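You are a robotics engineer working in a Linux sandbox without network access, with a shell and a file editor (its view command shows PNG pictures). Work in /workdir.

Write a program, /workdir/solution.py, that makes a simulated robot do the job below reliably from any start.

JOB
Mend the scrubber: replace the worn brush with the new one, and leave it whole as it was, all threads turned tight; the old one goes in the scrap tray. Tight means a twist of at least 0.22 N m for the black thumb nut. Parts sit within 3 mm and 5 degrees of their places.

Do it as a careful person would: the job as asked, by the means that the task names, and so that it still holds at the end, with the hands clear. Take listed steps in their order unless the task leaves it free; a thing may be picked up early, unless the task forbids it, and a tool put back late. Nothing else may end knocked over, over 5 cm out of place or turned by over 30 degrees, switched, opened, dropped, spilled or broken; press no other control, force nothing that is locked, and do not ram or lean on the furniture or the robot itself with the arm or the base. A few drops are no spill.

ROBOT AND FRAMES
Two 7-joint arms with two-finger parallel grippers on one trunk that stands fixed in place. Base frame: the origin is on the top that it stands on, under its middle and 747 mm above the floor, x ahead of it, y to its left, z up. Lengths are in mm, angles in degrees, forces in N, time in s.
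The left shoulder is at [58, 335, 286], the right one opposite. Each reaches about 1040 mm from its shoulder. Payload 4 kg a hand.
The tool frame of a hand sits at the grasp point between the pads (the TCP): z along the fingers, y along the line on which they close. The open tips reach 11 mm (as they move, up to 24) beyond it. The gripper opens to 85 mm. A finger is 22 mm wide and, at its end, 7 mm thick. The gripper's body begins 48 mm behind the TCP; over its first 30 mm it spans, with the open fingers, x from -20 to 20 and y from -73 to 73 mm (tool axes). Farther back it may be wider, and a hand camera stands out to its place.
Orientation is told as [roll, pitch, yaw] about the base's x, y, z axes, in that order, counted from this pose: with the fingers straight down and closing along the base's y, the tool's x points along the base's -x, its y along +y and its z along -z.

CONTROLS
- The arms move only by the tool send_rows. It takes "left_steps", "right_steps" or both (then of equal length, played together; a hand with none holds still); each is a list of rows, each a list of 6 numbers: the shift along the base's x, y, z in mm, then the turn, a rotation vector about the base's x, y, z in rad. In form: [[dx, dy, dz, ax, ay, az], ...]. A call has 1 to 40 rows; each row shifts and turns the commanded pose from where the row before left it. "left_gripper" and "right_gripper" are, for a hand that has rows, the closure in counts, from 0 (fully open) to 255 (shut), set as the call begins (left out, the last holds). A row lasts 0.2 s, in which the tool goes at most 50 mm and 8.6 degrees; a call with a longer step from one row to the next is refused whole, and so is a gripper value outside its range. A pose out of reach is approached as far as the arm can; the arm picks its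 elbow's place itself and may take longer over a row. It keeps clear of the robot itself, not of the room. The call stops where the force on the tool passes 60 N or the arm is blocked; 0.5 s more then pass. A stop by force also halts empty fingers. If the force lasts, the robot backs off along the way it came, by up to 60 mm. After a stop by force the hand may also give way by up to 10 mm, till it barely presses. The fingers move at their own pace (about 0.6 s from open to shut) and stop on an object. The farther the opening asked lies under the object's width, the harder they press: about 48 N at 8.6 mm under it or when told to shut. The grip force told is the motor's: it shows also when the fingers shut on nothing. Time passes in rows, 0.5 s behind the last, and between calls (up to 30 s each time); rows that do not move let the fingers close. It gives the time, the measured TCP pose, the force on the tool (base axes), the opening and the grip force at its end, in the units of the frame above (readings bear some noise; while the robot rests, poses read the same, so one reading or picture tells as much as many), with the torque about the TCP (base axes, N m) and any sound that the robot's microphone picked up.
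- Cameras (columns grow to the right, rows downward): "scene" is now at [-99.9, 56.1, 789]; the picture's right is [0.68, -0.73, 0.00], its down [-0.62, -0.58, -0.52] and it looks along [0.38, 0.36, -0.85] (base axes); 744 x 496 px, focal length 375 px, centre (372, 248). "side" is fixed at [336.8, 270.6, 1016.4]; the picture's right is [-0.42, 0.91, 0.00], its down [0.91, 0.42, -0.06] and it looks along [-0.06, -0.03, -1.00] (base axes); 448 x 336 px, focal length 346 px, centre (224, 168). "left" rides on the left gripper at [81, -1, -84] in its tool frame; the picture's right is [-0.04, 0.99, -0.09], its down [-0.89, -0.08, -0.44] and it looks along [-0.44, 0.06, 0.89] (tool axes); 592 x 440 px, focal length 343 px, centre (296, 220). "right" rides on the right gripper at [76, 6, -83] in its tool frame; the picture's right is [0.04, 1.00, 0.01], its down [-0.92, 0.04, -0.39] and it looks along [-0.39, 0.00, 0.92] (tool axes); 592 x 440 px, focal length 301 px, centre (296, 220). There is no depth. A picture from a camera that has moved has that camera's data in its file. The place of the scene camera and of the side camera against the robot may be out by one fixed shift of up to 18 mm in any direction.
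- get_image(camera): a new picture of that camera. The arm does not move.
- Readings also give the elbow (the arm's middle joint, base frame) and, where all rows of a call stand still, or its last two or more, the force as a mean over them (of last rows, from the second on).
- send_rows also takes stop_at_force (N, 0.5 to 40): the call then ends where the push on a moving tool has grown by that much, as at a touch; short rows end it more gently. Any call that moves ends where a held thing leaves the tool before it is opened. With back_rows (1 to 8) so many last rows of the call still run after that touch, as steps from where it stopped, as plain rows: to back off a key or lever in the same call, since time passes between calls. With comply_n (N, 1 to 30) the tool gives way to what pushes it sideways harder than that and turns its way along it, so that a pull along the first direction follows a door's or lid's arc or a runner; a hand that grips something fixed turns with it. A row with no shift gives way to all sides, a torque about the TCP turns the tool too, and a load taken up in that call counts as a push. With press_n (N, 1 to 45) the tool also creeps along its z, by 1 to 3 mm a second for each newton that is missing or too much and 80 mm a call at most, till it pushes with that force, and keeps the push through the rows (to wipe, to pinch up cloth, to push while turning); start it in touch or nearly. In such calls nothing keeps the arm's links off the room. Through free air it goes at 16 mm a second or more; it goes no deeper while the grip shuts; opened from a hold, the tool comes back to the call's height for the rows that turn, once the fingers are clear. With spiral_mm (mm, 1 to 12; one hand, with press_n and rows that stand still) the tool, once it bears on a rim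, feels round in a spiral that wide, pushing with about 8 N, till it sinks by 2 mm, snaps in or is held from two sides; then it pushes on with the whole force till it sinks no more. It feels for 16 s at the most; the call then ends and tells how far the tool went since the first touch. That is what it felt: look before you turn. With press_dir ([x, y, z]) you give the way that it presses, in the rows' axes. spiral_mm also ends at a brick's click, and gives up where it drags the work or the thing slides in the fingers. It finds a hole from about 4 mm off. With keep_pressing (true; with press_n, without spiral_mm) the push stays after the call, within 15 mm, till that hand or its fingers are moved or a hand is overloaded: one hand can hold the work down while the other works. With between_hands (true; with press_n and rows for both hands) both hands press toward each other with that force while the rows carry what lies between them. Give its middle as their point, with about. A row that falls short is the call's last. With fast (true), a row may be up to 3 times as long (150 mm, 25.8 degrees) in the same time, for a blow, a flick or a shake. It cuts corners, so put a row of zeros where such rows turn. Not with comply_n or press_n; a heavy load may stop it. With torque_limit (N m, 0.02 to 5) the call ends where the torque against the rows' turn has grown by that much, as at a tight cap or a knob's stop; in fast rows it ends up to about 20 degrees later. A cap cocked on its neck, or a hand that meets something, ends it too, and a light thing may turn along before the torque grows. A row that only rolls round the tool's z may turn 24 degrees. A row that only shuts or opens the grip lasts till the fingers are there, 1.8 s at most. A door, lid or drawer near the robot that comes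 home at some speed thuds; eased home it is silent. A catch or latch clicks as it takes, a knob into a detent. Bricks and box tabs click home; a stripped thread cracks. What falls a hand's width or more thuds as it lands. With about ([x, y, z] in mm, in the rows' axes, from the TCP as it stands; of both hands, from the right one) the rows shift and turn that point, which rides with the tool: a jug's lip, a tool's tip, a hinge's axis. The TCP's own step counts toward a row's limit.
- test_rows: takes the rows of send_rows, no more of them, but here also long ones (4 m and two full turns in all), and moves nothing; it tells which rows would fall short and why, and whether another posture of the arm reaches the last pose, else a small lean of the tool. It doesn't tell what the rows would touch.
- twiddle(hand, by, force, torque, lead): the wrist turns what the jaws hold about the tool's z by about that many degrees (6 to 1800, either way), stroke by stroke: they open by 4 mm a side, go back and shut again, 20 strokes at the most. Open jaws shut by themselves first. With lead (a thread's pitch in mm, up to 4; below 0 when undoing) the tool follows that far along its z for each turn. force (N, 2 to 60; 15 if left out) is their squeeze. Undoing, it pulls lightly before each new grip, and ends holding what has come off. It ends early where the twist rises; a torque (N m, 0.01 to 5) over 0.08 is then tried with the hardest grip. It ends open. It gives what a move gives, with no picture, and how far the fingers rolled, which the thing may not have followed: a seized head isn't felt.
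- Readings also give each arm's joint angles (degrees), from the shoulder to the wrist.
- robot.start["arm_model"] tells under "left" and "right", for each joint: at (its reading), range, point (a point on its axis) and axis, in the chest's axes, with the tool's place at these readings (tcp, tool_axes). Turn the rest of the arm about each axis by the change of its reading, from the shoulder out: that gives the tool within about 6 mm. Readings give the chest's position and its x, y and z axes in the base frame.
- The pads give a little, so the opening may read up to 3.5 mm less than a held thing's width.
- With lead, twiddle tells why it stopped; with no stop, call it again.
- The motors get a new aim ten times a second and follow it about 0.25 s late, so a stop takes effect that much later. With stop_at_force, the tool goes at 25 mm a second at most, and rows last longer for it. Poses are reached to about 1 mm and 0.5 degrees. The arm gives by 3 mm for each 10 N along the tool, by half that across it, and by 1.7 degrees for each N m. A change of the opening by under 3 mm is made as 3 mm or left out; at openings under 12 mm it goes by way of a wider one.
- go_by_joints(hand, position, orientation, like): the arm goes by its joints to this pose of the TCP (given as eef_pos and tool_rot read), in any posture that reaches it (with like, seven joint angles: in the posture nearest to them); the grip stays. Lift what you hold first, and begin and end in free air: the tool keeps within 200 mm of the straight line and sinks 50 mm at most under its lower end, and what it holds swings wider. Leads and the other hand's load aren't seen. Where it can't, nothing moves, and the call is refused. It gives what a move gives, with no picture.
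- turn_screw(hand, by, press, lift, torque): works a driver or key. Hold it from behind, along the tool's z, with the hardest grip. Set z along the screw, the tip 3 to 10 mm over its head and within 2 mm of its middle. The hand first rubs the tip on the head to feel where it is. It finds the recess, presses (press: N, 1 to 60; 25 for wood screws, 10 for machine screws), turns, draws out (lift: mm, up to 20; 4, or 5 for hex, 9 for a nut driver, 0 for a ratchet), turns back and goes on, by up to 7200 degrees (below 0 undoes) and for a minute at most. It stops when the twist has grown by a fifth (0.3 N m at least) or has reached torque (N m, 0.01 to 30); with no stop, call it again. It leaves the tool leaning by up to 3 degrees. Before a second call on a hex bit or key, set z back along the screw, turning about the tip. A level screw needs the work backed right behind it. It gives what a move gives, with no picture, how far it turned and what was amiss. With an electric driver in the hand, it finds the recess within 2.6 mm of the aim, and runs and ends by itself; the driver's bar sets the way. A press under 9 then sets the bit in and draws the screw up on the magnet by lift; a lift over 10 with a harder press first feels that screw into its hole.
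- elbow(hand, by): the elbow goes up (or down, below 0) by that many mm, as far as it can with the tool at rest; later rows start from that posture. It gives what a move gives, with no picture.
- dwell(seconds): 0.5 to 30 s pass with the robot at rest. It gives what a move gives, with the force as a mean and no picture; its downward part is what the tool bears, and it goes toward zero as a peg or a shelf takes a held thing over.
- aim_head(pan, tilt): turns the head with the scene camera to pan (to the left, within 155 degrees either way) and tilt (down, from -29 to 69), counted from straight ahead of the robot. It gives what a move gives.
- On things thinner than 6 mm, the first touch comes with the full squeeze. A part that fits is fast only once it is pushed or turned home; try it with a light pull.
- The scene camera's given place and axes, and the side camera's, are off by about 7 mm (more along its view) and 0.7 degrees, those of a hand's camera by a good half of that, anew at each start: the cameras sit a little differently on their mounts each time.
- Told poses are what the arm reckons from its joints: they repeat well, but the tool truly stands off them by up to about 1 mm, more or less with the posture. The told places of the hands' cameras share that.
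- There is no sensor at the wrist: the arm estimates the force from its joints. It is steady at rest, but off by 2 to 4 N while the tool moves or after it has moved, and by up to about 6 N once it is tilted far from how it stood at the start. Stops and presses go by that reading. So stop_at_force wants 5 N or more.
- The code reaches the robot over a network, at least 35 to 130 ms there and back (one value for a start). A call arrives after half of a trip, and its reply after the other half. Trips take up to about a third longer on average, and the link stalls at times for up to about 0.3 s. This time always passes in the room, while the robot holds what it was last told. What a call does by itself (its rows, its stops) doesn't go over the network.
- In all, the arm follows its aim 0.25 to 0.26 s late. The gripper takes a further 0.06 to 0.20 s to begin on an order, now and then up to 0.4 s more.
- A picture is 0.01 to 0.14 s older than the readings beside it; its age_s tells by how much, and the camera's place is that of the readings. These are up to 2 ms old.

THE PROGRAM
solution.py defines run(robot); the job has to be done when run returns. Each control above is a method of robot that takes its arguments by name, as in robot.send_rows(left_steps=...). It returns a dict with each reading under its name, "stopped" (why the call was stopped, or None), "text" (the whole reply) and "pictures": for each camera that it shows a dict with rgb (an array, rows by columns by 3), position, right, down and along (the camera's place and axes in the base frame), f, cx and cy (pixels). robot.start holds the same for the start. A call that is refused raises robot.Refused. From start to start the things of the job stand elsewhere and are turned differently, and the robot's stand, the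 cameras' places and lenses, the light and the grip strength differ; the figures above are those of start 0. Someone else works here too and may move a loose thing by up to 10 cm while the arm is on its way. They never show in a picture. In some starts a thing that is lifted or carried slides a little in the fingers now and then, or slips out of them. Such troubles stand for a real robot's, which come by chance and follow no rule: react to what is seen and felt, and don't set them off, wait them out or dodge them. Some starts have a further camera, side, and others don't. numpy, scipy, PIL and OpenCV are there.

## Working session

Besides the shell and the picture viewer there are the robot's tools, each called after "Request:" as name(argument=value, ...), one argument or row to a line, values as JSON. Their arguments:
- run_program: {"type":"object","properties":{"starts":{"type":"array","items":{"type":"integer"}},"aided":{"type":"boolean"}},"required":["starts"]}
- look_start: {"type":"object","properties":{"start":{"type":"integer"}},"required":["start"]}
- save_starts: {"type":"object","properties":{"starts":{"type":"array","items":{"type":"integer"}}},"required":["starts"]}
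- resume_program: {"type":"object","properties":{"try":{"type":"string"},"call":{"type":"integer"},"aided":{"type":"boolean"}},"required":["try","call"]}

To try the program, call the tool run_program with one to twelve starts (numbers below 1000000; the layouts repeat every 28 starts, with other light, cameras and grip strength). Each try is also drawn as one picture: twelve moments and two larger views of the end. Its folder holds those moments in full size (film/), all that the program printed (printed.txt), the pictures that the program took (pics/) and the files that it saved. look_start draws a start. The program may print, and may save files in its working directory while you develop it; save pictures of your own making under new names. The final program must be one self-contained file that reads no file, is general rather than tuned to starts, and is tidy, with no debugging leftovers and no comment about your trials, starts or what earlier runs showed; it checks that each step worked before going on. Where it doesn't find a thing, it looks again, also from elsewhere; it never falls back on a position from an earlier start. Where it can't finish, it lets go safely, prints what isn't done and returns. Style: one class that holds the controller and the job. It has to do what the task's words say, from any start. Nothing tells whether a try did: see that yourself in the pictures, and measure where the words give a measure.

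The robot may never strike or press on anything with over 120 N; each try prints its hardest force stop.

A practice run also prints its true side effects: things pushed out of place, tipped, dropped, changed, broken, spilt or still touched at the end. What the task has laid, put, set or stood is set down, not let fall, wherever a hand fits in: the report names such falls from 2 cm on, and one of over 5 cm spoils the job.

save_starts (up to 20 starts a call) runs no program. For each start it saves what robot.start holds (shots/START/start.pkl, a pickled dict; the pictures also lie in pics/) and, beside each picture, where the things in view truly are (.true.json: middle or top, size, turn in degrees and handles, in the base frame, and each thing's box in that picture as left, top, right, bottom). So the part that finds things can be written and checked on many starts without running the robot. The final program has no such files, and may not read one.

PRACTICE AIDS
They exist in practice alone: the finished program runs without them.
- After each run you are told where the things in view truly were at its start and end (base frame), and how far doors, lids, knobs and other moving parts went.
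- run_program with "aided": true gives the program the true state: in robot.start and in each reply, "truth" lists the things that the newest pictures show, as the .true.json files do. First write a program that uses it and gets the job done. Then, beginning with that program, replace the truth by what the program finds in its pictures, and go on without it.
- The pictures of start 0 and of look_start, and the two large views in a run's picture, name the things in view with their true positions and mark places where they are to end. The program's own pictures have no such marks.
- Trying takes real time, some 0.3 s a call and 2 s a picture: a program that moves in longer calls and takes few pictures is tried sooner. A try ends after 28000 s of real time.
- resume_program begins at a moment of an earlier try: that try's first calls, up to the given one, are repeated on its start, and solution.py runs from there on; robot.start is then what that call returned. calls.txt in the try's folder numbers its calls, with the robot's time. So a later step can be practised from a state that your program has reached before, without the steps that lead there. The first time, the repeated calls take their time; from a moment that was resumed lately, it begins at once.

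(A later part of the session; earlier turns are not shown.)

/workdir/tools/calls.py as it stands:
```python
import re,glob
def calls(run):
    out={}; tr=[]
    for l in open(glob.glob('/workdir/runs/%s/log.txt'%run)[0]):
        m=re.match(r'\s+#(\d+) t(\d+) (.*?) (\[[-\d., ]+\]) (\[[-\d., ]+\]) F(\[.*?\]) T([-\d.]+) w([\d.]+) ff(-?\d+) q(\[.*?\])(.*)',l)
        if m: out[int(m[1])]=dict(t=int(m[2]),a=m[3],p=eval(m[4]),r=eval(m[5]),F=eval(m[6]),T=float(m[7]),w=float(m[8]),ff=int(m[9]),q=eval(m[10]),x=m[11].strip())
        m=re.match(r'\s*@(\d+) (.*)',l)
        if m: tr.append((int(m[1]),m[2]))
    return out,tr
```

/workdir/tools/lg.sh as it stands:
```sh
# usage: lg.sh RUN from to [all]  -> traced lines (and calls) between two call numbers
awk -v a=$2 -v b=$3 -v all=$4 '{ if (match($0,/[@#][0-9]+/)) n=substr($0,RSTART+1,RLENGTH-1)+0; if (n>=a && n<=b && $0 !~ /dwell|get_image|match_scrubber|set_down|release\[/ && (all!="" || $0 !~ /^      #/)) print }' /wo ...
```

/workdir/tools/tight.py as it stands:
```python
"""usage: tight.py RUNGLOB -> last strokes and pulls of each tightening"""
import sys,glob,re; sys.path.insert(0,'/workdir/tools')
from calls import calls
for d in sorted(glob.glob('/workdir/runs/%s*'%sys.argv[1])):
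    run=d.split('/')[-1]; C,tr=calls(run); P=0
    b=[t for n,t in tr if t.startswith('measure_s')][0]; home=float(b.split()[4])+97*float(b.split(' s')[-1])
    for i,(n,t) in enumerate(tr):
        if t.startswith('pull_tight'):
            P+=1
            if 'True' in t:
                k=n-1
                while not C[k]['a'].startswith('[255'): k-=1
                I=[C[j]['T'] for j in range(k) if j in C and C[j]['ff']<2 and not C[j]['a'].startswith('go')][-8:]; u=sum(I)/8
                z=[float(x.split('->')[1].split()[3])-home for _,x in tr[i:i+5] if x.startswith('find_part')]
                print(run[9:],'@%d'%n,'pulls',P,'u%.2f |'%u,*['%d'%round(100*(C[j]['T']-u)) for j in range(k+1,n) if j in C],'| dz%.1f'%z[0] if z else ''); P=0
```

Request:
run_program(
  starts=[140,142,143,144,145,147,148,149,151,152,154,167],
)

```text
start 140: the program ran to its end; ended at 1408 s after 873 calls; force stops 0; side effects: none; picture: runs/022_start140/film.png
truly, at the start (base frame, mm): scrubber base middle [289.0, 346.0, 36.0], turned 62.0 degrees; new brush middle [275.0, 683.0, 28.0], turned 101.0 degrees; clamp bar middle [247.0, 266.0, 63.0], turned 62.0 degrees; side brush middle [326.0, 415.0, 31.0], turned -118.0 degrees; clamp bar middle [332.0, 426.0, 63.0], turned -118.0 degrees; black thumb nut middle [290.0, 243.0, 78.0], turned -59.0 degrees; black thumb nut middle [203.0, 289.0, 77.0], turned 107.0 degrees; black thumb nut middle [376.0, 403.0, 76.0], turned 62.0 degrees; black thumb nut middle [289.0, 449.0, 76.0], turned 62.0 degrees; worn brush middle [250.0, 272.0, 31.0], turned 62.0 degrees; scrub scrap top [184.0, 132.0, -3.0], turned 62.0 degrees; scrap tray middle [184.0, 132.0, 10.0], turned 62.0 degrees; spares board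 middle [303.0, 664.0, -3.0], turned 53.0 degrees
truly, at the end (base frame, mm): scrubber base middle [288.0, 347.0, 36.0], turned 61.0 degrees; new brush middle [251.0, 279.0, 31.0], turned 61.0 degrees; clamp bar middle [244.0, 267.0, 63.0], turned 61.0 degrees; side brush middle [327.0, 416.0, 31.0], turned -119.0 degrees; clamp bar middle [333.0, 427.0, 63.0], turned -119.0 degrees; black thumb nut middle [287.0, 244.0, 76.0], turned -110.0 degrees; black thumb nut middle [201.0, 292.0, 76.0], turned 89.0 degrees; black thumb nut middle [376.0, 403.0, 76.0], turned 48.0 degrees; black thumb nut middle [290.0, 451.0, 76.0], turned 51.0 degrees; worn brush middle [184.0, 129.0, 25.0], turned 61.0 degrees; scrub scrap top [184.0, 132.0, -3.0], turned 62.0 degrees; spares board middle [303.0, 664.0, -3.0], turned 53.0 degrees; scrap tray middle [184.0, 132.0, 10.0], turned 62.0 degrees
Mishap: the fingers did not close on the thumb nut.
The scrubber is mended.

start 142: the program ran to its end; ended at 1307 s after 706 calls; force stops 0; side effects: none; picture: runs/022_start142/film.png
truly, at the start (base frame, mm): scrubber base middle [528.0, -471.0, 44.0], turned 6.0 degrees; new brush middle [830.0, -595.0, 35.0], turned 24.0 degrees; clamp bar middle [427.0, -481.0, 75.0], turned 6.0 degrees; side brush middle [616.0, -461.0, 39.0], turned -174.0 degrees; clamp bar middle [630.0, -460.0, 75.0], turned -174.0 degrees; black thumb nut middle [433.0, -536.0, 90.0], turned 6.0 degrees; black thumb nut middle [421.0, -426.0, 90.0], turned 6.0 degrees; black thumb nut middle [635.0, -515.0, 90.0], turned 6.0 degrees; black thumb nut middle [624.0, -405.0, 90.0], turned 6.0 degrees; worn brush middle [435.0, -480.0, 39.0], turned 6.0 degrees; scrub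 scrap top [310.0, -259.0, 1.0], turned -39.0 degrees; boot scrubber leaflet middle [737.0, -164.0, 124.0], turned -24.0 degrees; scrap tray middle [310.0, -259.0, 14.0], turned -39.0 degrees
truly, at the end (base frame, mm): scrubber base middle [528.0, -471.0, 44.0], turned 6.0 degrees; new brush middle [440.0, -480.0, 39.0], turned 6.0 degrees; clamp bar middle [427.0, -480.0, 75.0], turned 6.0 degrees; side brush middle [616.0, -461.0, 39.0], turned -174.0 degrees; clamp bar middle [630.0, -460.0, 75.0], turned -174.0 degrees; black thumb nut middle [433.0, -536.0, 90.0], turned 106.0 degrees; black thumb nut middle [421.0, -426.0, 90.0], turned 163.0 degrees; black thumb nut middle [635.0, -515.0, 90.0], turned -3.0 degrees; black thumb nut middle [624.0, -405.0, 90.0], turned -6.0 degrees; worn brush middle [319.0, -247.0, 32.0], turned 141.0 degrees; scrub scrap top [310.0, -259.0, 1.0], turned -39.0 degrees; spares board middle [808.0, -627.0, 1.0], turned -52.0 degrees; boot scrubber leaflet middle [737.0, -164.0, 124.0], turned -24.0 degrees; scrap tray middle [310.0, -259.0, 14.0], turned -39.0 degrees
Mishap: the new brush does not sit in the fingers as it should.
The scrubber is mended.

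start 143: the program ran to its end; ended at 1318 s after 764 calls; force stops 0; side effects: none; picture: runs/022_start143/film.png
truly, at the start (base frame, mm): scrubber base middle [413.0, -566.0, 48.0], turned -16.0 degrees; new brush middle [672.0, -774.0, 39.0], turned -21.0 degrees; clamp bar middle [313.0, -537.0, 79.0], turned -16.0 degrees; side brush middle [499.0, -590.0, 42.0], turned 164.0 degrees; clamp bar middle [512.0, -594.0, 79.0], turned 164.0 degrees; black thumb nut middle [297.0, -591.0, 95.0], turned 89.0 degrees; black thumb nut middle [328.0, -483.0, 97.0], turned -81.0 degrees; black thumb nut middle [497.0, -648.0, 94.0], turned -16.0 degrees; black thumb nut middle [528.0, -540.0, 94.0], turned -16.0 degrees; worn brush middle [320.0, -539.0, 43.0], turned -16.0 degrees; scrub scrap top [227.0, -388.0, 3.0], turned -49.0 degrees; boot scrubber leaflet middle [655.0, -337.0, 128.0], turned -43.0 degrees; scrap tray middle [227.0, -388.0, 15.0], turned -49.0 degrees
truly, at the end (base frame, mm): scrubber base middle [413.0, -565.0, 48.0], turned -16.0 degrees; new brush middle [326.0, -541.0, 42.0], turned -16.0 degrees; clamp bar middle [313.0, -538.0, 79.0], turned -16.0 degrees; side brush middle [499.0, -590.0, 42.0], turned 164.0 degrees; clamp bar middle [513.0, -594.0, 79.0], turned 164.0 degrees; black thumb nut middle [298.0, -591.0, 94.0], turned 18.0 degrees; black thumb nut middle [328.0, -483.0, 94.0], turned 93.0 degrees; black thumb nut middle [498.0, -648.0, 94.0], turned -26.0 degrees; black thumb nut middle [528.0, -539.0, 94.0], turned -33.0 degrees; worn brush middle [249.0, -413.0, 35.0], turned -50.0 degrees; scrub scrap top [227.0, -388.0, 3.0], turned -49.0 degrees; spares board middle [634.0, -783.0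, 3.0], turned -42.0 degrees; boot scrubber leaflet middle [655.0, -337.0, 128.0], turned -43.0 degrees; scrap tray middle [227.0, -388.0, 15.0], turned -49.0 degrees
The scrubber is mended.

start 144: the program ran to its end; ended at 1335 s after 754 calls; force stops 0; side effects: none; picture: runs/022_start144/film.png
truly, at the start (base frame, mm): scrubber base middle [289.0, -385.0, 42.0], turned -87.0 degrees; new brush middle [312.0, -677.0, 32.0], turned 133.0 degrees; clamp bar middle [283.0, -281.0, 73.0], turned -87.0 degrees; side brush middle [293.0, -474.0, 36.0], turned 93.0 degrees; clamp bar middle [294.0, -488.0, 73.0], turned 93.0 degrees; black thumb nut middle [227.0, -284.0, 88.0], turned -87.0 degrees; black thumb nut middle [339.0, -278.0, 88.0], turned -87.0 degrees; black thumb nut middle [238.0, -491.0, 88.0], turned -87.0 degrees; black thumb nut middle [350.0, -485.0, 88.0], turned -87.0 degrees; worn brush middle [284.0, -289.0, 36.0], turned -87.0 degrees; scrub scrap top [192.0, -98.0, -3.0], turned -85.0 degrees; boot scrubber leaflet middle [561.0, -318.0, 116.0], turned -97.0 degrees
truly, at the end (base frame, mm): scrubber base middle [289.0, -384.0, 42.0], turned -87.0 degrees; new brush middle [285.0, -294.0, 36.0], turned -88.0 degrees; clamp bar middle [284.0, -280.0, 73.0], turned -88.0 degrees; side brush middle [294.0, -474.0, 36.0], turned 93.0 degrees; clamp bar middle [294.0, -488.0, 73.0], turned 93.0 degrees; black thumb nut middle [229.0, -284.0, 88.0], turned -108.0 degrees; black thumb nut middle [341.0, -278.0, 88.0], turned -47.0 degrees; black thumb nut middle [238.0, -490.0, 88.0], turned -97.0 degrees; black thumb nut middle [350.0, -485.0, 88.0], turned -98.0 degrees; worn brush middle [193.0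, -97.0, 29.0], turned -86.0 degrees; spares board middle [310.0, -672.0, -3.0], turned -104.0 degrees; boot scrubber leaflet middle [561.0, -318.0, 116.0], turned -97.0 degrees; scrap tray middle [192.0, -98.0, 10.0], turned -85.0 degrees
Mishap: the thumb nut slipped out of the fingers.
The scrubber is mended.

start 145: the program ran to its end; ended at 1172 s after 682 calls; force stops 0; side effects: none; picture: runs/022_start145/film.png
truly, at the start (base frame, mm): scrubber base middle [519.0, -498.0, 43.0], turned -43.0 degrees; new brush middle [778.0, -682.0, 34.0], turned -108.0 degrees; clamp bar middle [444.0, -429.0, 74.0], turned -43.0 degrees; side brush middle [584.0, -558.0, 37.0], turned 137.0 degrees; clamp bar middle [594.0, -567.0, 73.0], turned 137.0 degrees; black thumb nut middle [407.0, -470.0, 90.0], turned 74.0 degrees; black thumb nut middle [482.0, -388.0, 90.0], turned 77.0 degrees; black thumb nut middle [557.0, -608.0, 88.0], turned -43.0 degrees; black thumb nut middle [632.0, -526.0, 88.0], turned -43.0 degrees; worn brush middle [450.0, -434.0, 37.0], turned -43.0 degrees; scrub scrap top [278.0, -336.0, -1.0], turned -34.0 degrees
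truly, at the end (base frame, mm): scrubber base middle [519.0, -498.0, 43.0], turned -43.0 degrees; new brush middle [455.0, -438.0, 37.0], turned -43.0 degrees; clamp bar middle [445.0, -428.0, 73.0], turned -42.0 degrees; side brush middle [584.0, -557.0, 37.0], turned 137.0 degrees; clamp bar middle [594.0, -567.0, 73.0], turned 137.0 degrees; black thumb nut middle [407.0, -469.0, 88.0], turned -5.0 degrees; black thumb nut middle [482.0, -388.0, 88.0], turned 7.0 degrees; black thumb nut middle [557.0, -607.0, 88.0], turned -58.0 degrees; black thumb nut middle [632.0, -526.0, 88.0], turned -57.0 degrees; worn brush middle [291.0, -342.0, 29.0], turned 134.0 degrees; scrub scrap top [278.0, -336.0, -1.0], turned -34.0 degrees; spares board middle [801.0, -649.0, -1.0], turned -47.0 degrees; boot scrubber leaflet middle [756.0, -249.0, 125.0], turned -52.0 degrees; scrap tray middle [278.0, -336.0, 10.0], turned -34.0 degrees
Mishap: the clamp bar slipped out of the fingers.
The scrubber is mended.

start 147: the program ran to its end; ended at 1438 s after 870 calls; force stops 0; side effects: none; picture: runs/022_start147/film.png
truly, at the start (base frame, mm): scrubber base middle [534.0, 508.0, 40.0], turned 32.0 degrees; new brush middle [810.0, 729.0, 32.0], turned -117.0 degrees; clamp bar middle [454.0, 457.0, 68.0], turned 32.0 degrees; side brush middle [604.0, 551.0, 35.0], turned -148.0 degrees; clamp bar middle [615.0, 558.0, 68.0], turned -148.0 degrees; black thumb nut middle [481.0, 414.0, 83.0], turned -78.0 degrees; black thumb nut middle [426.0, 501.0, 84.0], turned -123.0 degrees; black thumb nut middle [642.0, 515.0, 82.0], turned 32.0 degrees; black thumb nut middle [588.0, 602.0, 82.0], turned 32.0 degrees; worn brush middle [460.0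, 461.0, 35.0], turned 32.0 degrees; scrub scrap top [410.0, 248.0, -1.0], turned 42.0 degrees; boot scrubber leaflet middle [315.0, 724.0, 124.0], turned 42.0 degrees; scrap tray middle [410.0, 248.0, 12.0], turned 42.0 degrees
truly, at the end (base frame, mm): scrubber base middle [534.0, 508.0, 40.0], turned 32.0 degrees; new brush middle [464.0, 464.0, 35.0], turned 32.0 degrees; clamp bar middle [453.0, 458.0, 68.0], turned 32.0 degrees; side brush middle [603.0, 551.0, 35.0], turned -148.0 degrees; clamp bar middle [614.0, 558.0, 68.0], turned -148.0 degrees; black thumb nut middle [480.0, 414.0, 82.0], turned 70.0 degrees; black thumb nut middle [426.0, 502.0, 82.0], turned -174.0 degrees; black thumb nut middle [642.0, 514.0, 82.0], turned 14.0 degrees; black thumb nut middle [587.0, 602.0, 82.0], turned 11.0 degrees; worn brush middle [411.0, 248.0, 28.0], turned 42.0 degrees; scrub scrap top [410.0, 248.0, -1.0], turned 42.0 degrees; spares board middle [811.0, 710.0, -1.0], turned 57.0 degrees; scrap tray middle [410.0, 248.0, 12.0], turned 42.0 degrees; boot scrubber leaflet middle [315.0, 724.0, 124.0], turned 42.0 degrees
Mishap: the new brush does not sit in the fingers as it should.
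Mishap: the new brush does not sit in the fingers as it should.
Mishap: the clamp bar was not where it was seen.
Mishap: the clamp bar slipped out of the fingers.
Mishap: the clamp bar was not where it was seen.
The scrubber is mended.

start 148: the program ran to its end; ended at 1326 s after 730 calls; force stops 0; side effects: none; picture: runs/022_start148/film.png
truly, at the start (base frame, mm): scrubber base middle [373.0, -377.0, 47.0], turned -31.0 degrees; new brush middle [602.0, -499.0, 38.0], turned 149.0 degrees; clamp bar middle [286.0, -324.0, 78.0], turned -31.0 degrees; side brush middle [448.0, -423.0, 42.0], turned 149.0 degrees; clamp bar middle [460.0, -430.0, 78.0], turned 149.0 degrees; black thumb nut middle [257.0, -371.0, 92.0], turned -31.0 degrees; black thumb nut middle [315.0, -277.0, 93.0], turned 101.0 degrees; black thumb nut middle [431.0, -477.0, 92.0], turned -31.0 degrees; black thumb nut middle [488.0, -383.0, 92.0], turned -31.0 degrees; worn brush middle [293.0, -328.0, 42.0], turned -31.0 degrees; scrub scrap top [197.0, -171.0, 3.0], turned -63.0 degrees; boot scrubber leaflet middle [564.0, -74.0, 129.0], turned -41.0 degrees; spares board middle [611.0, -520.0, 3.0], turned -35.0 degrees
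truly, at the end (base frame, mm): scrubber base middle [373.0, -376.0, 47.0], turned -32.0 degrees; new brush middle [298.0, -330.0, 42.0], turned -32.0 degrees; clamp bar middle [286.0, -324.0, 78.0], turned -32.0 degrees; side brush middle [448.0, -422.0, 42.0], turned 148.0 degrees; clamp bar middle [459.0, -430.0, 78.0], turned 148.0 degrees; black thumb nut middle [257.0, -370.0, 92.0], turned 82.0 degrees; black thumb nut middle [315.0, -276.0, 92.0], turned -4.0 degrees; black thumb nut middle [431.0, -477.0, 92.0], turned -41.0 degrees; black thumb nut middle [488.0, -383.0, 92.0], turned -42.0 degrees; worn brush middle [184.0, -148.0, 34.0], turned -63.0 degrees; scrub scrap top [197.0, -171.0, 3.0], turned -63.0 degrees; spares board middle [611.0, -520.0, 3.0], turned -35.0 degrees; scrap tray middle [197.0, -171.0, 14.0], turned -63.0 degrees; boot scrubber leaflet middle [564.0, -74.0, 129.0], turned -41.0 degrees
The scrubber is mended.

start 149: the program ran to its end; ended at 1286 s after 728 calls; force stops 0; side effects: none; picture: runs/022_start149/film.png
truly, at the start (base frame, mm): scrubber base middle [502.0, -477.0, 35.0], turned -46.0 degrees; new brush middle [767.0, -718.0, 28.0], turned -75.0 degrees; clamp bar middle [437.0, -409.0, 64.0], turned -46.0 degrees; side brush middle [559.0, -535.0, 30.0], turned 134.0 degrees; clamp bar middle [568.0, -544.0, 64.0], turned 134.0 degrees; black thumb nut middle [400.0, -445.0, 78.0], turned -134.0 degrees; black thumb nut middle [474.0, -374.0, 77.0], turned -46.0 degrees; black thumb nut middle [531.0, -580.0, 77.0], turned -46.0 degrees; black thumb nut middle [604.0, -509.0, 77.0], turned -46.0 degrees; worn brush middle [442.0, -414.0, 30.0], turned -46.0 degrees;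 scrub scrap top [315.0, -358.0, -5.0], turned -47.0 degrees; scrap tray middle [315.0, -358.0, 6.0], turned -47.0 degrees; boot scrubber leaflet middle [743.0, -214.0, 116.0], turned -55.0 degrees
truly, at the end (base frame, mm): scrubber base middle [502.0, -477.0, 35.0], turned -46.0 degrees; new brush middle [446.0, -419.0, 30.0], turned -46.0 degrees; clamp bar middle [437.0, -410.0, 64.0], turned -46.0 degrees; side brush middle [559.0, -535.0, 30.0], turned 134.0 degrees; clamp bar middle [567.0, -544.0, 64.0], turned 134.0 degrees; black thumb nut middle [400.0, -445.0, 77.0], turned 14.0 degrees; black thumb nut middle [473.0, -374.0, 77.0], turned -48.0 degrees; black thumb nut middle [531.0, -580.0, 77.0], turned -73.0 degrees; black thumb nut middle [604.0, -509.0, 77.0], turned -62.0 degrees; worn brush middle [316.0, -355.0, 23.0], turned 132.0 degrees; scrub scrap top [315.0, -358.0, -5.0], turned -47.0 degrees; spares board middle [719.0, -683.0, -4.0], turned -38.0 degrees; scrap tray middle [315.0, -358.0, 6.0], turned -47.0 degrees; boot scrubber leaflet middle [743.0, -214.0, 116.0], turned -55.0 degrees
Mishap: the fingers did not close on the thumb nut.
The scrubber is mended.

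start 151: the program ran to its end; ended at 1141 s after 649 calls; force stops 0; side effects: none; picture: runs/022_start151/film.png
truly, at the start (base frame, mm): scrubber base middle [438.0, 203.0, 41.0], turned 29.0 degrees; new brush middle [761.0, 353.0, 32.0], turned -4.0 degrees; clamp bar middle [348.0, 153.0, 72.0], turned 29.0 degrees; side brush middle [517.0, 246.0, 35.0], turned -151.0 degrees; clamp bar middle [529.0, 253.0, 72.0], turned -151.0 degrees; black thumb nut middle [375.0, 104.0, 88.0], turned 75.0 degrees; black thumb nut middle [321.0, 202.0, 87.0], turned 29.0 degrees; black thumb nut middle [556.0, 204.0, 87.0], turned 29.0 degrees; black thumb nut middle [502.0, 302.0, 87.0], turned 29.0 degrees; worn brush middle [354.0, 157.0, 35.0], turned 29.0 degrees; scrub scrap top [257.0, -22.0, -4.0], turned 13.0 degrees; scrap tray middle [257.0, -22.0, 8.0], turned 13.0 degrees; boot scrubber leaflet middle [322.0, 453.0, 124.0], turned 23.0 degrees
truly, at the end (base frame, mm): scrubber base middle [438.0, 203.0, 41.0], turned 29.0 degrees; new brush middle [360.0, 159.0, 35.0], turned 29.0 degrees; clamp bar middle [347.0, 153.0, 72.0], turned 29.0 degrees; side brush middle [516.0, 246.0, 35.0], turned -151.0 degrees; clamp bar middle [529.0, 253.0, 72.0], turned -151.0 degrees; black thumb nut middle [375.0, 104.0, 87.0], turned 170.0 degrees; black thumb nut middle [321.0, 202.0, 87.0], turned 179.0 degrees; black thumb nut middle [556.0, 204.0, 87.0], turned 14.0 degrees; black thumb nut middle [502.0, 302.0, 87.0], turned 12.0 degrees; worn brush middle [256.0, -24.0, 27.0], turned 13.0 degrees; scrub scrap top [257.0, -22.0, -4.0], turned 13.0 degrees; spares board middle [718.0, 315.0, -4.0], turned 16.0 degrees; boot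 scrubber leaflet middle [322.0, 453.0, 124.0], turned 23.0 degrees; scrap tray middle [257.0, -22.0, 8.0], turned 13.0 degrees
Mishap: the new brush does not sit in the fingers as it should.
The scrubber is mended.

start 152: the program ran to its end; ended at 1155 s after 678 calls; force stops 0; side effects: none; picture: runs/022_start152/film.png
truly, at the start (base frame, mm): scrubber base middle [603.0, -426.0, 40.0], turned -38.0 degrees; new brush middle [857.0, -648.0, 31.0], turned -59.0 degrees; clamp bar middle [525.0, -365.0, 70.0], turned -38.0 degrees; side brush middle [671.0, -478.0, 35.0], turned 142.0 degrees; clamp bar middle [682.0, -486.0, 70.0], turned 142.0 degrees; black thumb nut middle [492.0, -407.0, 85.0], turned -96.0 degrees; black thumb nut middle [558.0, -322.0, 84.0], turned -38.0 degrees; black thumb nut middle [649.0, -529.0, 84.0], turned -38.0 degrees; black thumb nut middle [715.0, -444.0, 84.0], turned -38.0 degrees; worn brush middle [531.0, -369.0, 35.0], turned -38.0 degrees; scrub scrap top [305.0, -371.0, -3.0], turned -6.0 degrees; scrap tray middle [305.0, -371.0, 8.0], turned -6.0 degrees; yellow t-shirt middle [192.0, 24.0, 19.0], its own corners (two of the hem, then the upper outer ends) [[208.0, 35.0, -5.0], [141.0, 38.0, -5.0], [99.0, 39.0, -1.0], [289.0, 40.0, -6.0]], the middle of its top edge [95.0, 86.0, -5.0], 24% lying open
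truly, at the end (base frame, mm): scrubber base middle [603.0, -426.0, 40.0], turned -38.0 degrees; new brush middle [536.0, -372.0, 35.0], turned -38.0 degrees; clamp bar middle [526.0, -365.0, 70.0], turned -38.0 degrees; side brush middle [671.0, -478.0, 35.0], turned 142.0 degrees; clamp bar middle [682.0, -486.0, 70.0], turned 142.0 degrees; black thumb nut middle [492.0, -407.0, 84.0], turned -21.0 degrees; black thumb nut middle [558.0, -322.0, 84.0], turned 73.0 degrees; black thumb nut middle [649.0, -529.0, 84.0], turned -54.0 degrees; black thumb nut middle [715.0, -444.0, 84.0], turned -48.0 degrees; worn brush middle [333.0, -393.0, 27.0], turned -6.0 degrees; scrub scrap top [305.0, -371.0, -3.0], turned -6.0 degrees; spares board middle [838.0, -653.0, -3.0], turned -64.0 degrees; boot scrubber leaflet middle [806.0, -221.0, 120.0], turned -30.0 degrees; scrap tray middle [305.0, -371.0, 8.0], turned -6.0 degrees
Mishap: the new brush does not sit in the fingers as it should.
The scrubber is mended.

start 154: the program ran to its end; ended at 1160 s after 707 calls; force stops 0; side effects: none; picture: runs/022_start154/film.png
truly, at the start (base frame, mm): scrubber base middle [567.0, -543.0, 42.0], turned -31.0 degrees; new brush middle [837.0, -681.0, 34.0], turned 63.0 degrees; clamp bar middle [489.0, -496.0, 70.0], turned -31.0 degrees; side brush middle [634.0, -585.0, 37.0], turned 149.0 degrees; clamp bar middle [645.0, -591.0, 70.0], turned 149.0 degrees; black thumb nut middle [463.0, -538.0, 84.0], turned 5.0 degrees; black thumb nut middle [515.0, -453.0, 83.0], turned -31.0 degrees; black thumb nut middle [619.0, -634.0, 83.0], turned -31.0 degrees; black thumb nut middle [671.0, -549.0, 83.0], turned -31.0 degrees; worn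 brush middle [494.0, -499.0, 37.0], turned -31.0 degrees; scrub scrap top [346.0, -352.0, 3.0], turned -34.0 degrees; scrap tray middle [346.0, -352.0, 14.0], turned -34.0 degrees; yellow t-shirt middle [214.0, 7.0, 25.0], its own corners (two of the hem, then the upper outer ends) [[230.0, 18.0, 0.0], [163.0, 22.0, 0.0], [121.0, 24.0, 4.0], [311.0, 22.0, 0.0]], the middle of its top edge [118.0, 71.0, 0.0], 24% lying open
truly, at the end (base frame, mm): scrubber base middle [570.0, -548.0, 42.0], turned -35.0 degrees; new brush middle [505.0, -503.0, 37.0], turned -35.0 degrees; clamp bar middle [494.0, -496.0, 70.0], turned -35.0 degrees; side brush middle [635.0, -593.0, 37.0], turned 145.0 degrees; clamp bar middle [645.0, -600.0, 70.0], turned 145.0 degrees; black thumb nut middle [466.0, -536.0, 83.0], turned 31.0 degrees; black thumb nut middle [523.0, -455.0, 83.0], turned 6.0 degrees; black thumb nut middle [617.0, -641.0, 83.0], turned -47.0 degrees; black thumb nut middle [674.0, -559.0, 83.0], turned -48.0 degrees; worn brush middle [347.0, -349.0, 30.0], turned -34.0 degrees; scrub scrap top [346.0, -352.0, 3.0], turned -34.0 degrees; spares board middle [829.0, -709.0, 3.0], turned -36.0 degrees; boot scrubber leaflet middle [772.0, -273.0, 122.0], turned -37.0 degrees; scrap tray middle [346.0, -352.0, 14.0], turned -34.0 degrees
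The scrubber is mended.

start 167: the program ran to its end; ended at 1098 s after 680 calls; force stops 0; side effects: none; picture: runs/022_start167/film.png
truly, at the start (base frame, mm): scrubber base middle [599.0, -548.0, 39.0], turned -17.0 degrees; new brush middle [813.0, -682.0, 32.0], turned -99.0 degrees; clamp bar middle [513.0, -521.0, 66.0], turned -17.0 degrees; side brush middle [672.0, -571.0, 35.0], turned 163.0 degrees; clamp bar middle [684.0, -575.0, 66.0], turned 163.0 degrees; black thumb nut middle [499.0, -567.0, 79.0], turned -17.0 degrees; black thumb nut middle [528.0, -475.0, 81.0], turned 116.0 degrees; black thumb nut middle [669.0, -621.0, 79.0], turned -17.0 degrees; black thumb nut middle [698.0, -529.0, 79.0], turned -17.0 degrees; worn brush middle [520.0, -523.0, 35.0], turned -17.0 degrees; scrub scrap top [376.0, -365.0, 1.0], turned -15.0 degrees; scrap tray middle [376.0, -365.0, 14.0], turned -15.0 degrees; yellow t-shirt middle [187.0, 22.0, 23.0], its own corners (two of the hem, then the upper outer ends) [[203.0, 33.0, -1.0], [135.0, 34.0, -1.0], [93.0, 34.0, 3.0], [283.0, 41.0, -2.0]], the middle of its top edge [88.0, 81.0, -1.0], 24% lying open; boot scrubber leaflet middle [777.0, -208.0, 125.0], turned -10.0 degrees
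truly, at the end (base frame, mm): scrubber base middle [598.0, -548.0, 39.0], turned -18.0 degrees; new brush middle [525.0, -525.0, 35.0], turned -17.0 degrees; clamp bar middle [514.0, -521.0, 66.0], turned -17.0 degrees; side brush middle [672.0, -571.0, 35.0], turned 162.0 degrees; clamp bar middle [684.0, -575.0, 66.0], turned 162.0 degrees; black thumb nut middle [499.0, -567.0, 79.0], turned 3.0 degrees; black thumb nut middle [528.0, -475.0, 79.0], turned 120.0 degrees; black thumb nut middle [669.0, -621.0, 79.0], turned -34.0 degrees; black thumb nut middle [698.0, -529.0, 79.0], turned -31.0 degrees; worn brush middle [375.0, -390.0, 28.0], turned -16.0 degrees; scrub scrap top [376.0, -365.0, 1.0], turned -15.0 degrees; spares board middle [865.0, -656.0, 1.0], turned -42.0 degrees; scrap tray middle [376.0, -365.0, 14.0], turned -15.0 degrees; boot scrubber leaflet middle [777.0, -208.0, 125.0], turned -10.0 degrees
The scrubber is mended.
```

```bash
cd /workdir; python3 tools/tight.py 022; grep -H Mishap runs/022*/log.txt | cut -c6-120
```

```text
140 @672 pulls 11 u-0.12 | 24 16 20 34 30 -3 | dz0.1
140 @821 pulls 6 u-0.09 | 13 34 32 32 | dz0.1
140 @851 pulls 1 u-0.06 | 30 15 38 44 
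140 @872 pulls 1 u-0.02 | 20 6 3 10 20 32 10 -12 18 34 26 
142 @505 pulls 2 u0.01 | 50 7 | dz0.2
142 @648 pulls 5 u0.04 | 38 35 3 | dz0.6
142 @688 pulls 1 u0.11 | 19 11 22 33 23 4 20 23 0 6 14 24 31 24 
142 @705 pulls 1 u0.11 | 25 27 15 7 28 28 31 
143 @546 pulls 3 u-0.00 | -15 -6 20 18 -6 10 21 15 17 33 22 57 33 | dz-0.8
143 @711 pulls 5 u0.02 | 34 26 43 28 | dz-1.1
143 @746 pulls 1 u0.01 | 19 -10 26 -10 17 12 57 -18 
143 @763 pulls 1 u0.02 | -16 -19 -26 -6 31 41 13 
144 @494 pulls 1 u0.00 | 41 16 | dz1.5
144 @699 pulls 8 u-0.05 | 10 33 48 55 | dz-0.5
144 @731 pulls 1 u-0.04 | 19 17 28 34 27 
144 @753 pulls 1 u-0.00 | 12 5 15 11 17 -7 18 4 16 24 43 28 
145 @498 pulls 3 u0.00 | 1 -11 10 9 -14 17 23 -24 -21 31 31 19 | dz-0.1
145 @630 pulls 4 u-0.09 | -4 49 32 | dz0.1
145 @663 pulls 1 u-0.07 | -26 -19 -24 15 56 56 
145 @681 pulls 1 u-0.07 | -14 -3 -16 -15 -5 16 55 52 
147 @694 pulls 3 u-0.05 | 22 4 33 3 21 20 26 7 | dz-0.0
147 @815 pulls 3 u-0.06 | -7 -21 -15 -22 13 -5 18 24 15 -1 -1 4 36 23 45 | dz-0.4
147 @850 pulls 1 u-0.07 | 18 22 12 24 32 -4 -4 44 -18 
147 @869 pulls 1 u-0.08 | 0 11 18 6 34 3 5 46 -17 
148 @522 pulls 2 u-0.13 | 4 0 -17 9 6 30 21 29 -12 53 -15 | dz0.5
148 @684 pulls 5 u-0.16 | 8 55 40 | dz0.0
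148 @714 pulls 1 u-0.19 | 3 -6 44 -22 
148 @729 pulls 1 u-0.17 | -15 -1 14 -38 0 
149 @538 pulls 5 u0.10 | 39 35 | dz-0.9
149 @669 pulls 3 u0.15 | -33 29 29 | dz-1.8
149 @703 pulls 1 u0.13 | 19 -14 -3 -23 -18 48 48 
149 @727 pulls 1 u0.20 | -5 23 -19 24 8 -8 8 15 -13 -34 -14 14 68 53 
151 @491 pulls 4 u-0.12 | -4 8 3 -23 -8 -6 6 6 28 -10 22 20 42 44 | dz-0.4
151 @600 pulls 3 u-0.10 | 79 -17 | dz-0.1
151 @632 pulls 1 u-0.13 | -11 -29 -14 18 -27 43 -4 
151 @648 pulls 1 u-0.13 | -4 -9 6 -36 28 39 
152 @525 pulls 4 u-0.07 | 38 6 -22 -12 34 -46 | dz-0.3
152 @628 pulls 2 u-0.03 | 26 9 21 42 40 | dz1.0
152 @660 pulls 1 u-0.09 | -18 35 26 -39 
152 @677 pulls 1 u-0.06 | 18 17 26 -26 -15 45 12 
154 @462 pulls 5 u0.07 | 23 37 -33 | dz-0.4
154 @655 pulls 9 u0.12 | 23 -20 25 -19 29 -40 17 | dz-0.6
154 @689 pulls 1 u0.12 | 20 -20 24 -25 20 -38 31 
154 @706 pulls 1 u0.16 | -23 22 10 7 35 43 9 
167 @463 pulls 6 u-0.01 | 5 37 -29 26 | dz-0.8
167 @629 pulls 7 u-0.00 | -21 -28 -8 30 -40 48 | dz-1.2
167 @662 pulls 1 u-0.03 | 21 -5 17 36 48 -4 
167 @679 pulls 1 u0.06 | 20 23 -27 -20 18 -33 -29 
022_start140/log.txt:@419 Mishap: the fingers did not close on the thumb nut.
022_start142/log.txt:@341 Mishap: the new brush does not sit in the fingers as it should.
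022_start144/log.txt:@238 Mishap: the thumb nut slipped out of the fingers.
022_start145/log.txt:@341 Mishap: the clamp bar slipped out of the fingers.
022_start147/log.txt:@320 Mishap: the new brush does not sit in the fingers as it should.
022_start147/log.txt:@353 Mishap: the new brush does not sit in the fingers as it should.
022_start147/log.txt:@454 Mishap: the clamp bar was not where it was seen.
022_start147/log.txt:@489 Mishap: the clamp bar slipped out of the fingers.
022_start147/log.txt:@562 Mishap: the clamp bar was not where it was seen.
022_start149/log.txt:@388 Mishap: the fingers did not close on the thumb nut.
022_start151/log.txt:@296 Mishap: the new brush does not sit in the fingers as it should.
022_start152/log.txt:@341 Mishap: the new brush does not sit in the fingers as it should.
```

View /workdir/runs/022_start147/film.png

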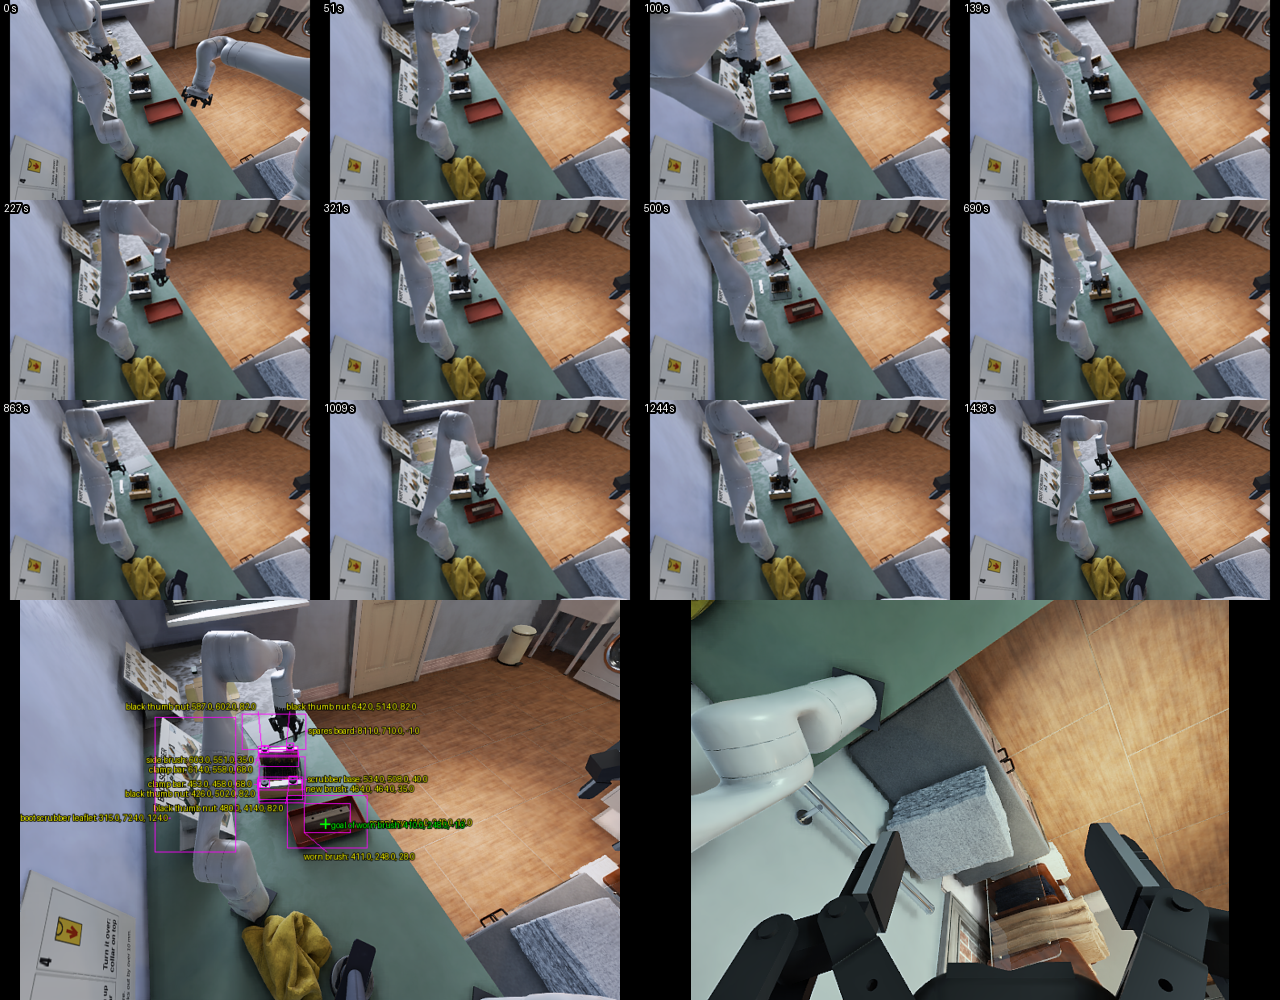

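```bash
cd /workdir && W=150 sh tools/lg.sh 022_start140 405 424 1; echo; W=150 sh tools/lg.sh 022_start149 378 392 1; echo; W=130 sh tools/lg.sh 022_start144 478 495 1
```

```text
#405 t703 [3] [254.3,262.3,120.5] [0.3,-7.9,152.0] F[-0.4,-2.1,-0.3] T-0.06 w38.4 ff0 q[21,12,1,137,1,39,7] 
@405 Done: fit the clamp bar.
#406 t704 [2] [254.2,262.4,133.0] [0.3,-7.9,152.0] F[0.4,-1.8,0.3] T0.03 w38.4 ff0 q[21,10,1,136,1,42,7] 
#407 t711 go_by_joints [346.9,384.3,154.2] [-0.3,14.9,-85.5] F[-0.8,-1.9,1.9] T0.04 w38.4 ff0 q[4,13,-1,127,21,44,-115] 
#408 t712 [0,2] [346.9,384.6,154.0] [-0.4,14.9,-85.5] F[-0.4,-2.4,1.9] T-0.04 w85.2 ff0 q[4,13,-1,127,21,44,-115] 
@410 track_scrubber[] ->  base<289.9 346.4 -8.2 y-28.2> s0.9502
@410 plan_strokes[0] -> {cost=9.50 grasp=<9.6 0.0 12.0 y0.0 t24.0> pitch=24 ends=[-75.81,44.19]} 
#411 t716 go_by_joints [289.9,425.2,143.0] [-2.6,0.7,-90.9] F[1.0,-1.7,0.7] T-0.11 w85.2 ff0 q[-20,9,0,133,2,40,-70] 
#412 t719 go_by_joints [233.2,465.6,132.0] [-2.2,-13.7,-95.8] F[1.1,-1.0,0.6] T-0.08 w85.2 ff0 q[-47,15,1,131,-9,47,-29] 
#413 t721 go_by_joints [192.1,494.5,123.7] [-0.1,-24.0,-100.1] F[0.7,-3.1,1.1] T-0.16 w85.2 ff0 q[-61,23,1,126,-9,55,-11] 
#414 t722 [0,3] [191.6,495.7,85.2] [-0.1,-23.9,-100.1] F[-0.4,-1.1,1.8] T-0.1 w85.2 ff0 q[-61,28,1,128,-10,47,-9] 
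@416 see_part[nut<185.3 457.7 8.9 y79.9>,8] -> True nut<185.5 458.0 8.9 y79.9>
#417 t724 [127,3] [188.3,474.9,37.1] [0.2,-24.1,-100.3] F[0.2,-1.2,1.8] T-0.04 w42.8 ff0 q[-62,36,0,133,-13,35,-6] 
#418 t726 [6.0,6] [187.3,468.0,21.3] [0.2,-24.0,-100.3] F[0.1,-2.1,2.6] T-0.07 w42.8 ff0 q[-62,38,-1,134,-14,31,-6] 
#419 t727 [255,1] [187.4,468.1,21.2] [0.2,-24.0,-100.3] F[0.1,-2.1,2.6] T-0.07 w0.0 ff51 q[-62,38,-1,134,-14,31,-6] 
@419 Mishap: the fingers did not close on the nut.
#420 t728 [213,1] [187.4,468.1,21.2] [0.2,-24.0,-100.3] F[0.1,-2.1,2.6] T-0.07 w14.0 ff0 q[-62,38,-1,134,-14,31,-6] 
#421 t730 [5] [187.0,467.7,138.8] [0.3,-24.0,-100.3] F[1.4,-1.8,0.8] T-0.42 w14.0 ff0 q[-59,18,2,129,-10,56,-11] 
@421 let_go[] ->  
#422 t732 go_by_joints [256.3,431.6,145.6] [-2.4,-7.2,-93.7] F[-1.2,-0.6,1.1] T0.02 w14.0 ff0 q[-32,8,2,134,-6,44,-47] 
#423 t736 go_by_joints [314.9,400.7,151.3] [-1.7,7.0,-88.5] F[-0.8,-0.1,0.8] T-0.04 w14.0 ff0 q[-9,9,-2,131,11,41,-93] 
#424 t737 go_by_joints [346.8,384.2,153.9] [-0.3,14.9,-85.4] F[-1.3,-0.9,0.3] T-0.12 w14.0 ff0 q[3,13,-1,127,22,44,-116] 

@378 track_scrubber[] ->  base<502.1 -476.7 -8.7 y-135.9> s0.9771
@378 plan_strokes[0] -> {cost=3.77 grasp=<0.0 0.0 12.6 y0.0> pitch=0 ends=[-106.09,93.91]} 
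#379 t712 go_by_joints [546.7,-388.6,132.7] [-3.6,3.7,-157.6] F[0.9,-1.1,-1.2] T0.1 w85.2 ff0 q[-10,34,0,94,-6,51,37] 
#380 t714 go_by_joints [547.3,-293.6,121.7] [0.3,0.0,-180.0] F[1.3,-0.4,-0.2] T0.15 w85.2 ff0 q[5,35,1,94,0,51,-4] 
#381 t715 [0,2] [547.3,-293.2,91.5] [-0.4,0.1,-179.9] F[-0.1,-1.2,-0.4] T0.11 w85.2 ff0 q[4,38,0,95,-1,46,-3] 
@383 see_part[nut<547.4 -293.5 8.9 y0.1>,8] -> True nut<547.2 -293.6 8.9 y0.1>
#384 t718 [125,3] [547.0,-293.1,39.2] [-0.4,0.1,-179.9] F[0.8,-0.4,-1.3] T0.12 w44.0 ff1 q[4,43,0,97,-1,39,-3] 
#385 t719 [2] [547.0,-293.2,39.5] [-0.4,0.1,-179.9] F[0.8,-0.7,-1.2] T0.13 w43.6 ff0 q[4,43,0,97,-1,39,-3] 
#386 t720 [2] [547.2,-293.9,39.6] [-0.1,-0.3,-179.9] F[1.2,0.8,-0.7] T0.16 w43.6 ff1 q[4,44,0,97,-1,40,-3] 
#387 t722 [6.0,7] [547.5,-293.9,21.5] [-0.1,-0.3,-179.9] F[0.5,-0.9,-0.9] T0.25 w43.6 ff0 q[4,45,0,97,-1,38,-3] 
#388 t723 [255,1] [547.4,-293.4,22.0] [0.2,0.0,-179.9] F[1.0,0.2,-0.9] T0.12 w0.0 ff69 q[5,45,1,98,0,37,-4] 
@388 Mishap: the fingers did not close on the nut.
#389 t724 [213,1] [547.4,-293.4,22.0] [0.2,0.0,-179.9] F[0.7,0.0,-0.8] T0.12 w14.0 ff0 q[5,45,1,98,0,37,-4] 
#390 t726 [5] [547.4,-293.7,137.9] [0.2,0.0,-179.9] F[0.6,-1.4,-0.9] T0.11 w14.0 ff0 q[5,34,1,92,0,54,-4] 
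@390 let_go[] ->  
#391 t730 go_by_joints [547.0,-464.7,147.2] [-4.1,8.0,-140.0] F[1.0,-1.0,-0.5] T0.16 w14.0 ff0 q[-21,35,0,89,-11,56,68] 
#392 t733 go_by_joints [546.7,-579.7,154.5] [-0.1,14.8,-112.6] F[0.7,-1.1,-1.0] T0.21 w14.0 ff0 q[-36,42,-1,76,-15,66,109] 

#478 t886 [18] [338.8,-278.4,112.9] [0.0,-0.1,-69.2] F[1.8,-0.9,-1.6] T-0.05 w46.4 ff0 q[-4,18,-18,132,10,32,90] 
#479 t887 [166,1] [339.4,-278.4,113.1] [0.1,-0.1,-69.3] F[1.9,-0.7,-1.1] T-0.04 w32.1 ff18 q[-4,18,-18,131,10,32,90] 
#480 t892 [0.36,18] [339.4,-278.2,112.5] [-0.1,-0.1,90.5] F[-0.9,1.6,3.4] T-0.02 w32.1 ff18 q[39,18,36,133,-19,34,-78] 
#481 t893 [116,1] [340.0,-278.9,111.3] [0.0,-0.1,90.4] F[2.7,-1.0,0.3] T0.01 w46.4 ff0 q[38,18,36,133,-20,34,-78] 
#482 t897 [18] [338.7,-277.9,111.7] [0.2,0.2,-69.1] F[0.9,-0.5,-0.6] T-0.06 w46.4 ff0 q[-4,18,-17,132,9,32,91] 
#483 t898 [166,1] [339.1,-277.8,111.8] [0.1,-0.1,-69.6] F[0.8,-1.0,-0.3] T0.01 w31.3 ff19 q[-3,18,-17,132,10,32,90] 
#484 t902 [0.36,18] [339.5,-278.7,111.1] [0.0,-0.1,90.4] F[0.4,-0.9,0.3] T-0.03 w31.3 ff18 q[37,18,34,133,-19,33,-79] 
#485 t903 [116,1] [340.1,-278.1,110.9] [0.0,-0.1,90.4] F[1.2,-2.5,0.8] T0.02 w46.7 ff0 q[38,18,34,133,-19,33,-79] 
#486 t907 [18] [339.5,-278.1,111.8] [0.1,-0.2,-69.4] F[0.6,-0.9,-1.8] T0.0 w46.7 ff0 q[-5,18,-18,132,11,32,88] 
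#487 t908 [166,1] [339.3,-278.0,111.8] [0.1,-0.2,-69.5] F[1.0,-0.2,-0.8] T-0.03 w32.1 ff18 q[-5,18,-18,132,11,32,88] 
#488 t914 [0.36,18] [339.3,-278.1,110.5] [-0.2,0.1,91.0] F[-0.3,1.4,2.1] T0.35 w31.6 ff18 q[39,18,35,133,-19,33,-78] 
#489 t915 [116,1] [339.3,-278.1,110.5] [-0.2,0.0,91.0] F[1.8,-1.1,-0.4] T0.01 w46.7 ff0 q[39,18,35,133,-19,33,-77] 
#490 t918 [11] [339.8,-277.5,110.9] [0.2,0.0,-154.4] F[0.9,-1.4,-0.3] T-0.01 w46.7 ff0 q[14,17,4,132,-2,31,17] 
#491 t919 [255,1] [339.9,-277.7,110.9] [0.3,-0.1,-154.5] F[2.1,-3.5,0.0] T-0.06 w32.1 ff39 q[14,17,4,132,-2,31,17] 
#492 t920 [2] [339.8,-277.8,110.7] [0.1,0.1,-155.9] F[-1.3,-2.8,13.4] T0.41 w32.1 ff39 q[14,17,4,132,-2,31,16] 
#493 t922 [4] [339.9,-277.8,110.6] [0.1,0.1,-159.6] F[2.3,-1.6,0.2] T0.16 w32.1 ff39 q[15,17,5,132,-3,31,13] 
#494 t923 [116,1] [340.0,-277.7,111.3] [0.0,0.1,-160.5] F[0.2,-1.1,-1.5] T-0.02 w46.7 ff0 q[15,16,5,132,-3,32,12] 
@494 pull_tight[nut<339.4 -278.1 98.7 y110.5>,{cost=3.77 grasp=<0.4 0.3 12.2 y0.0> pitch=0 ends=[-89.54,110.46]}] -> True 
#495 t924 [3] [339.2,-278.0,146.2] [0.0,0.1,-160.5] F[1.4,-0.1,-1.6] T-0.07 w46.7 ff0 q[15,11,6,129,-2,39,11] 
@495 tighten[0,{cost=3.77 grasp=<0.4 0.3 12.2 y0.0> pitch=0 ends=[-89.54,110.46]}] ->  
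```

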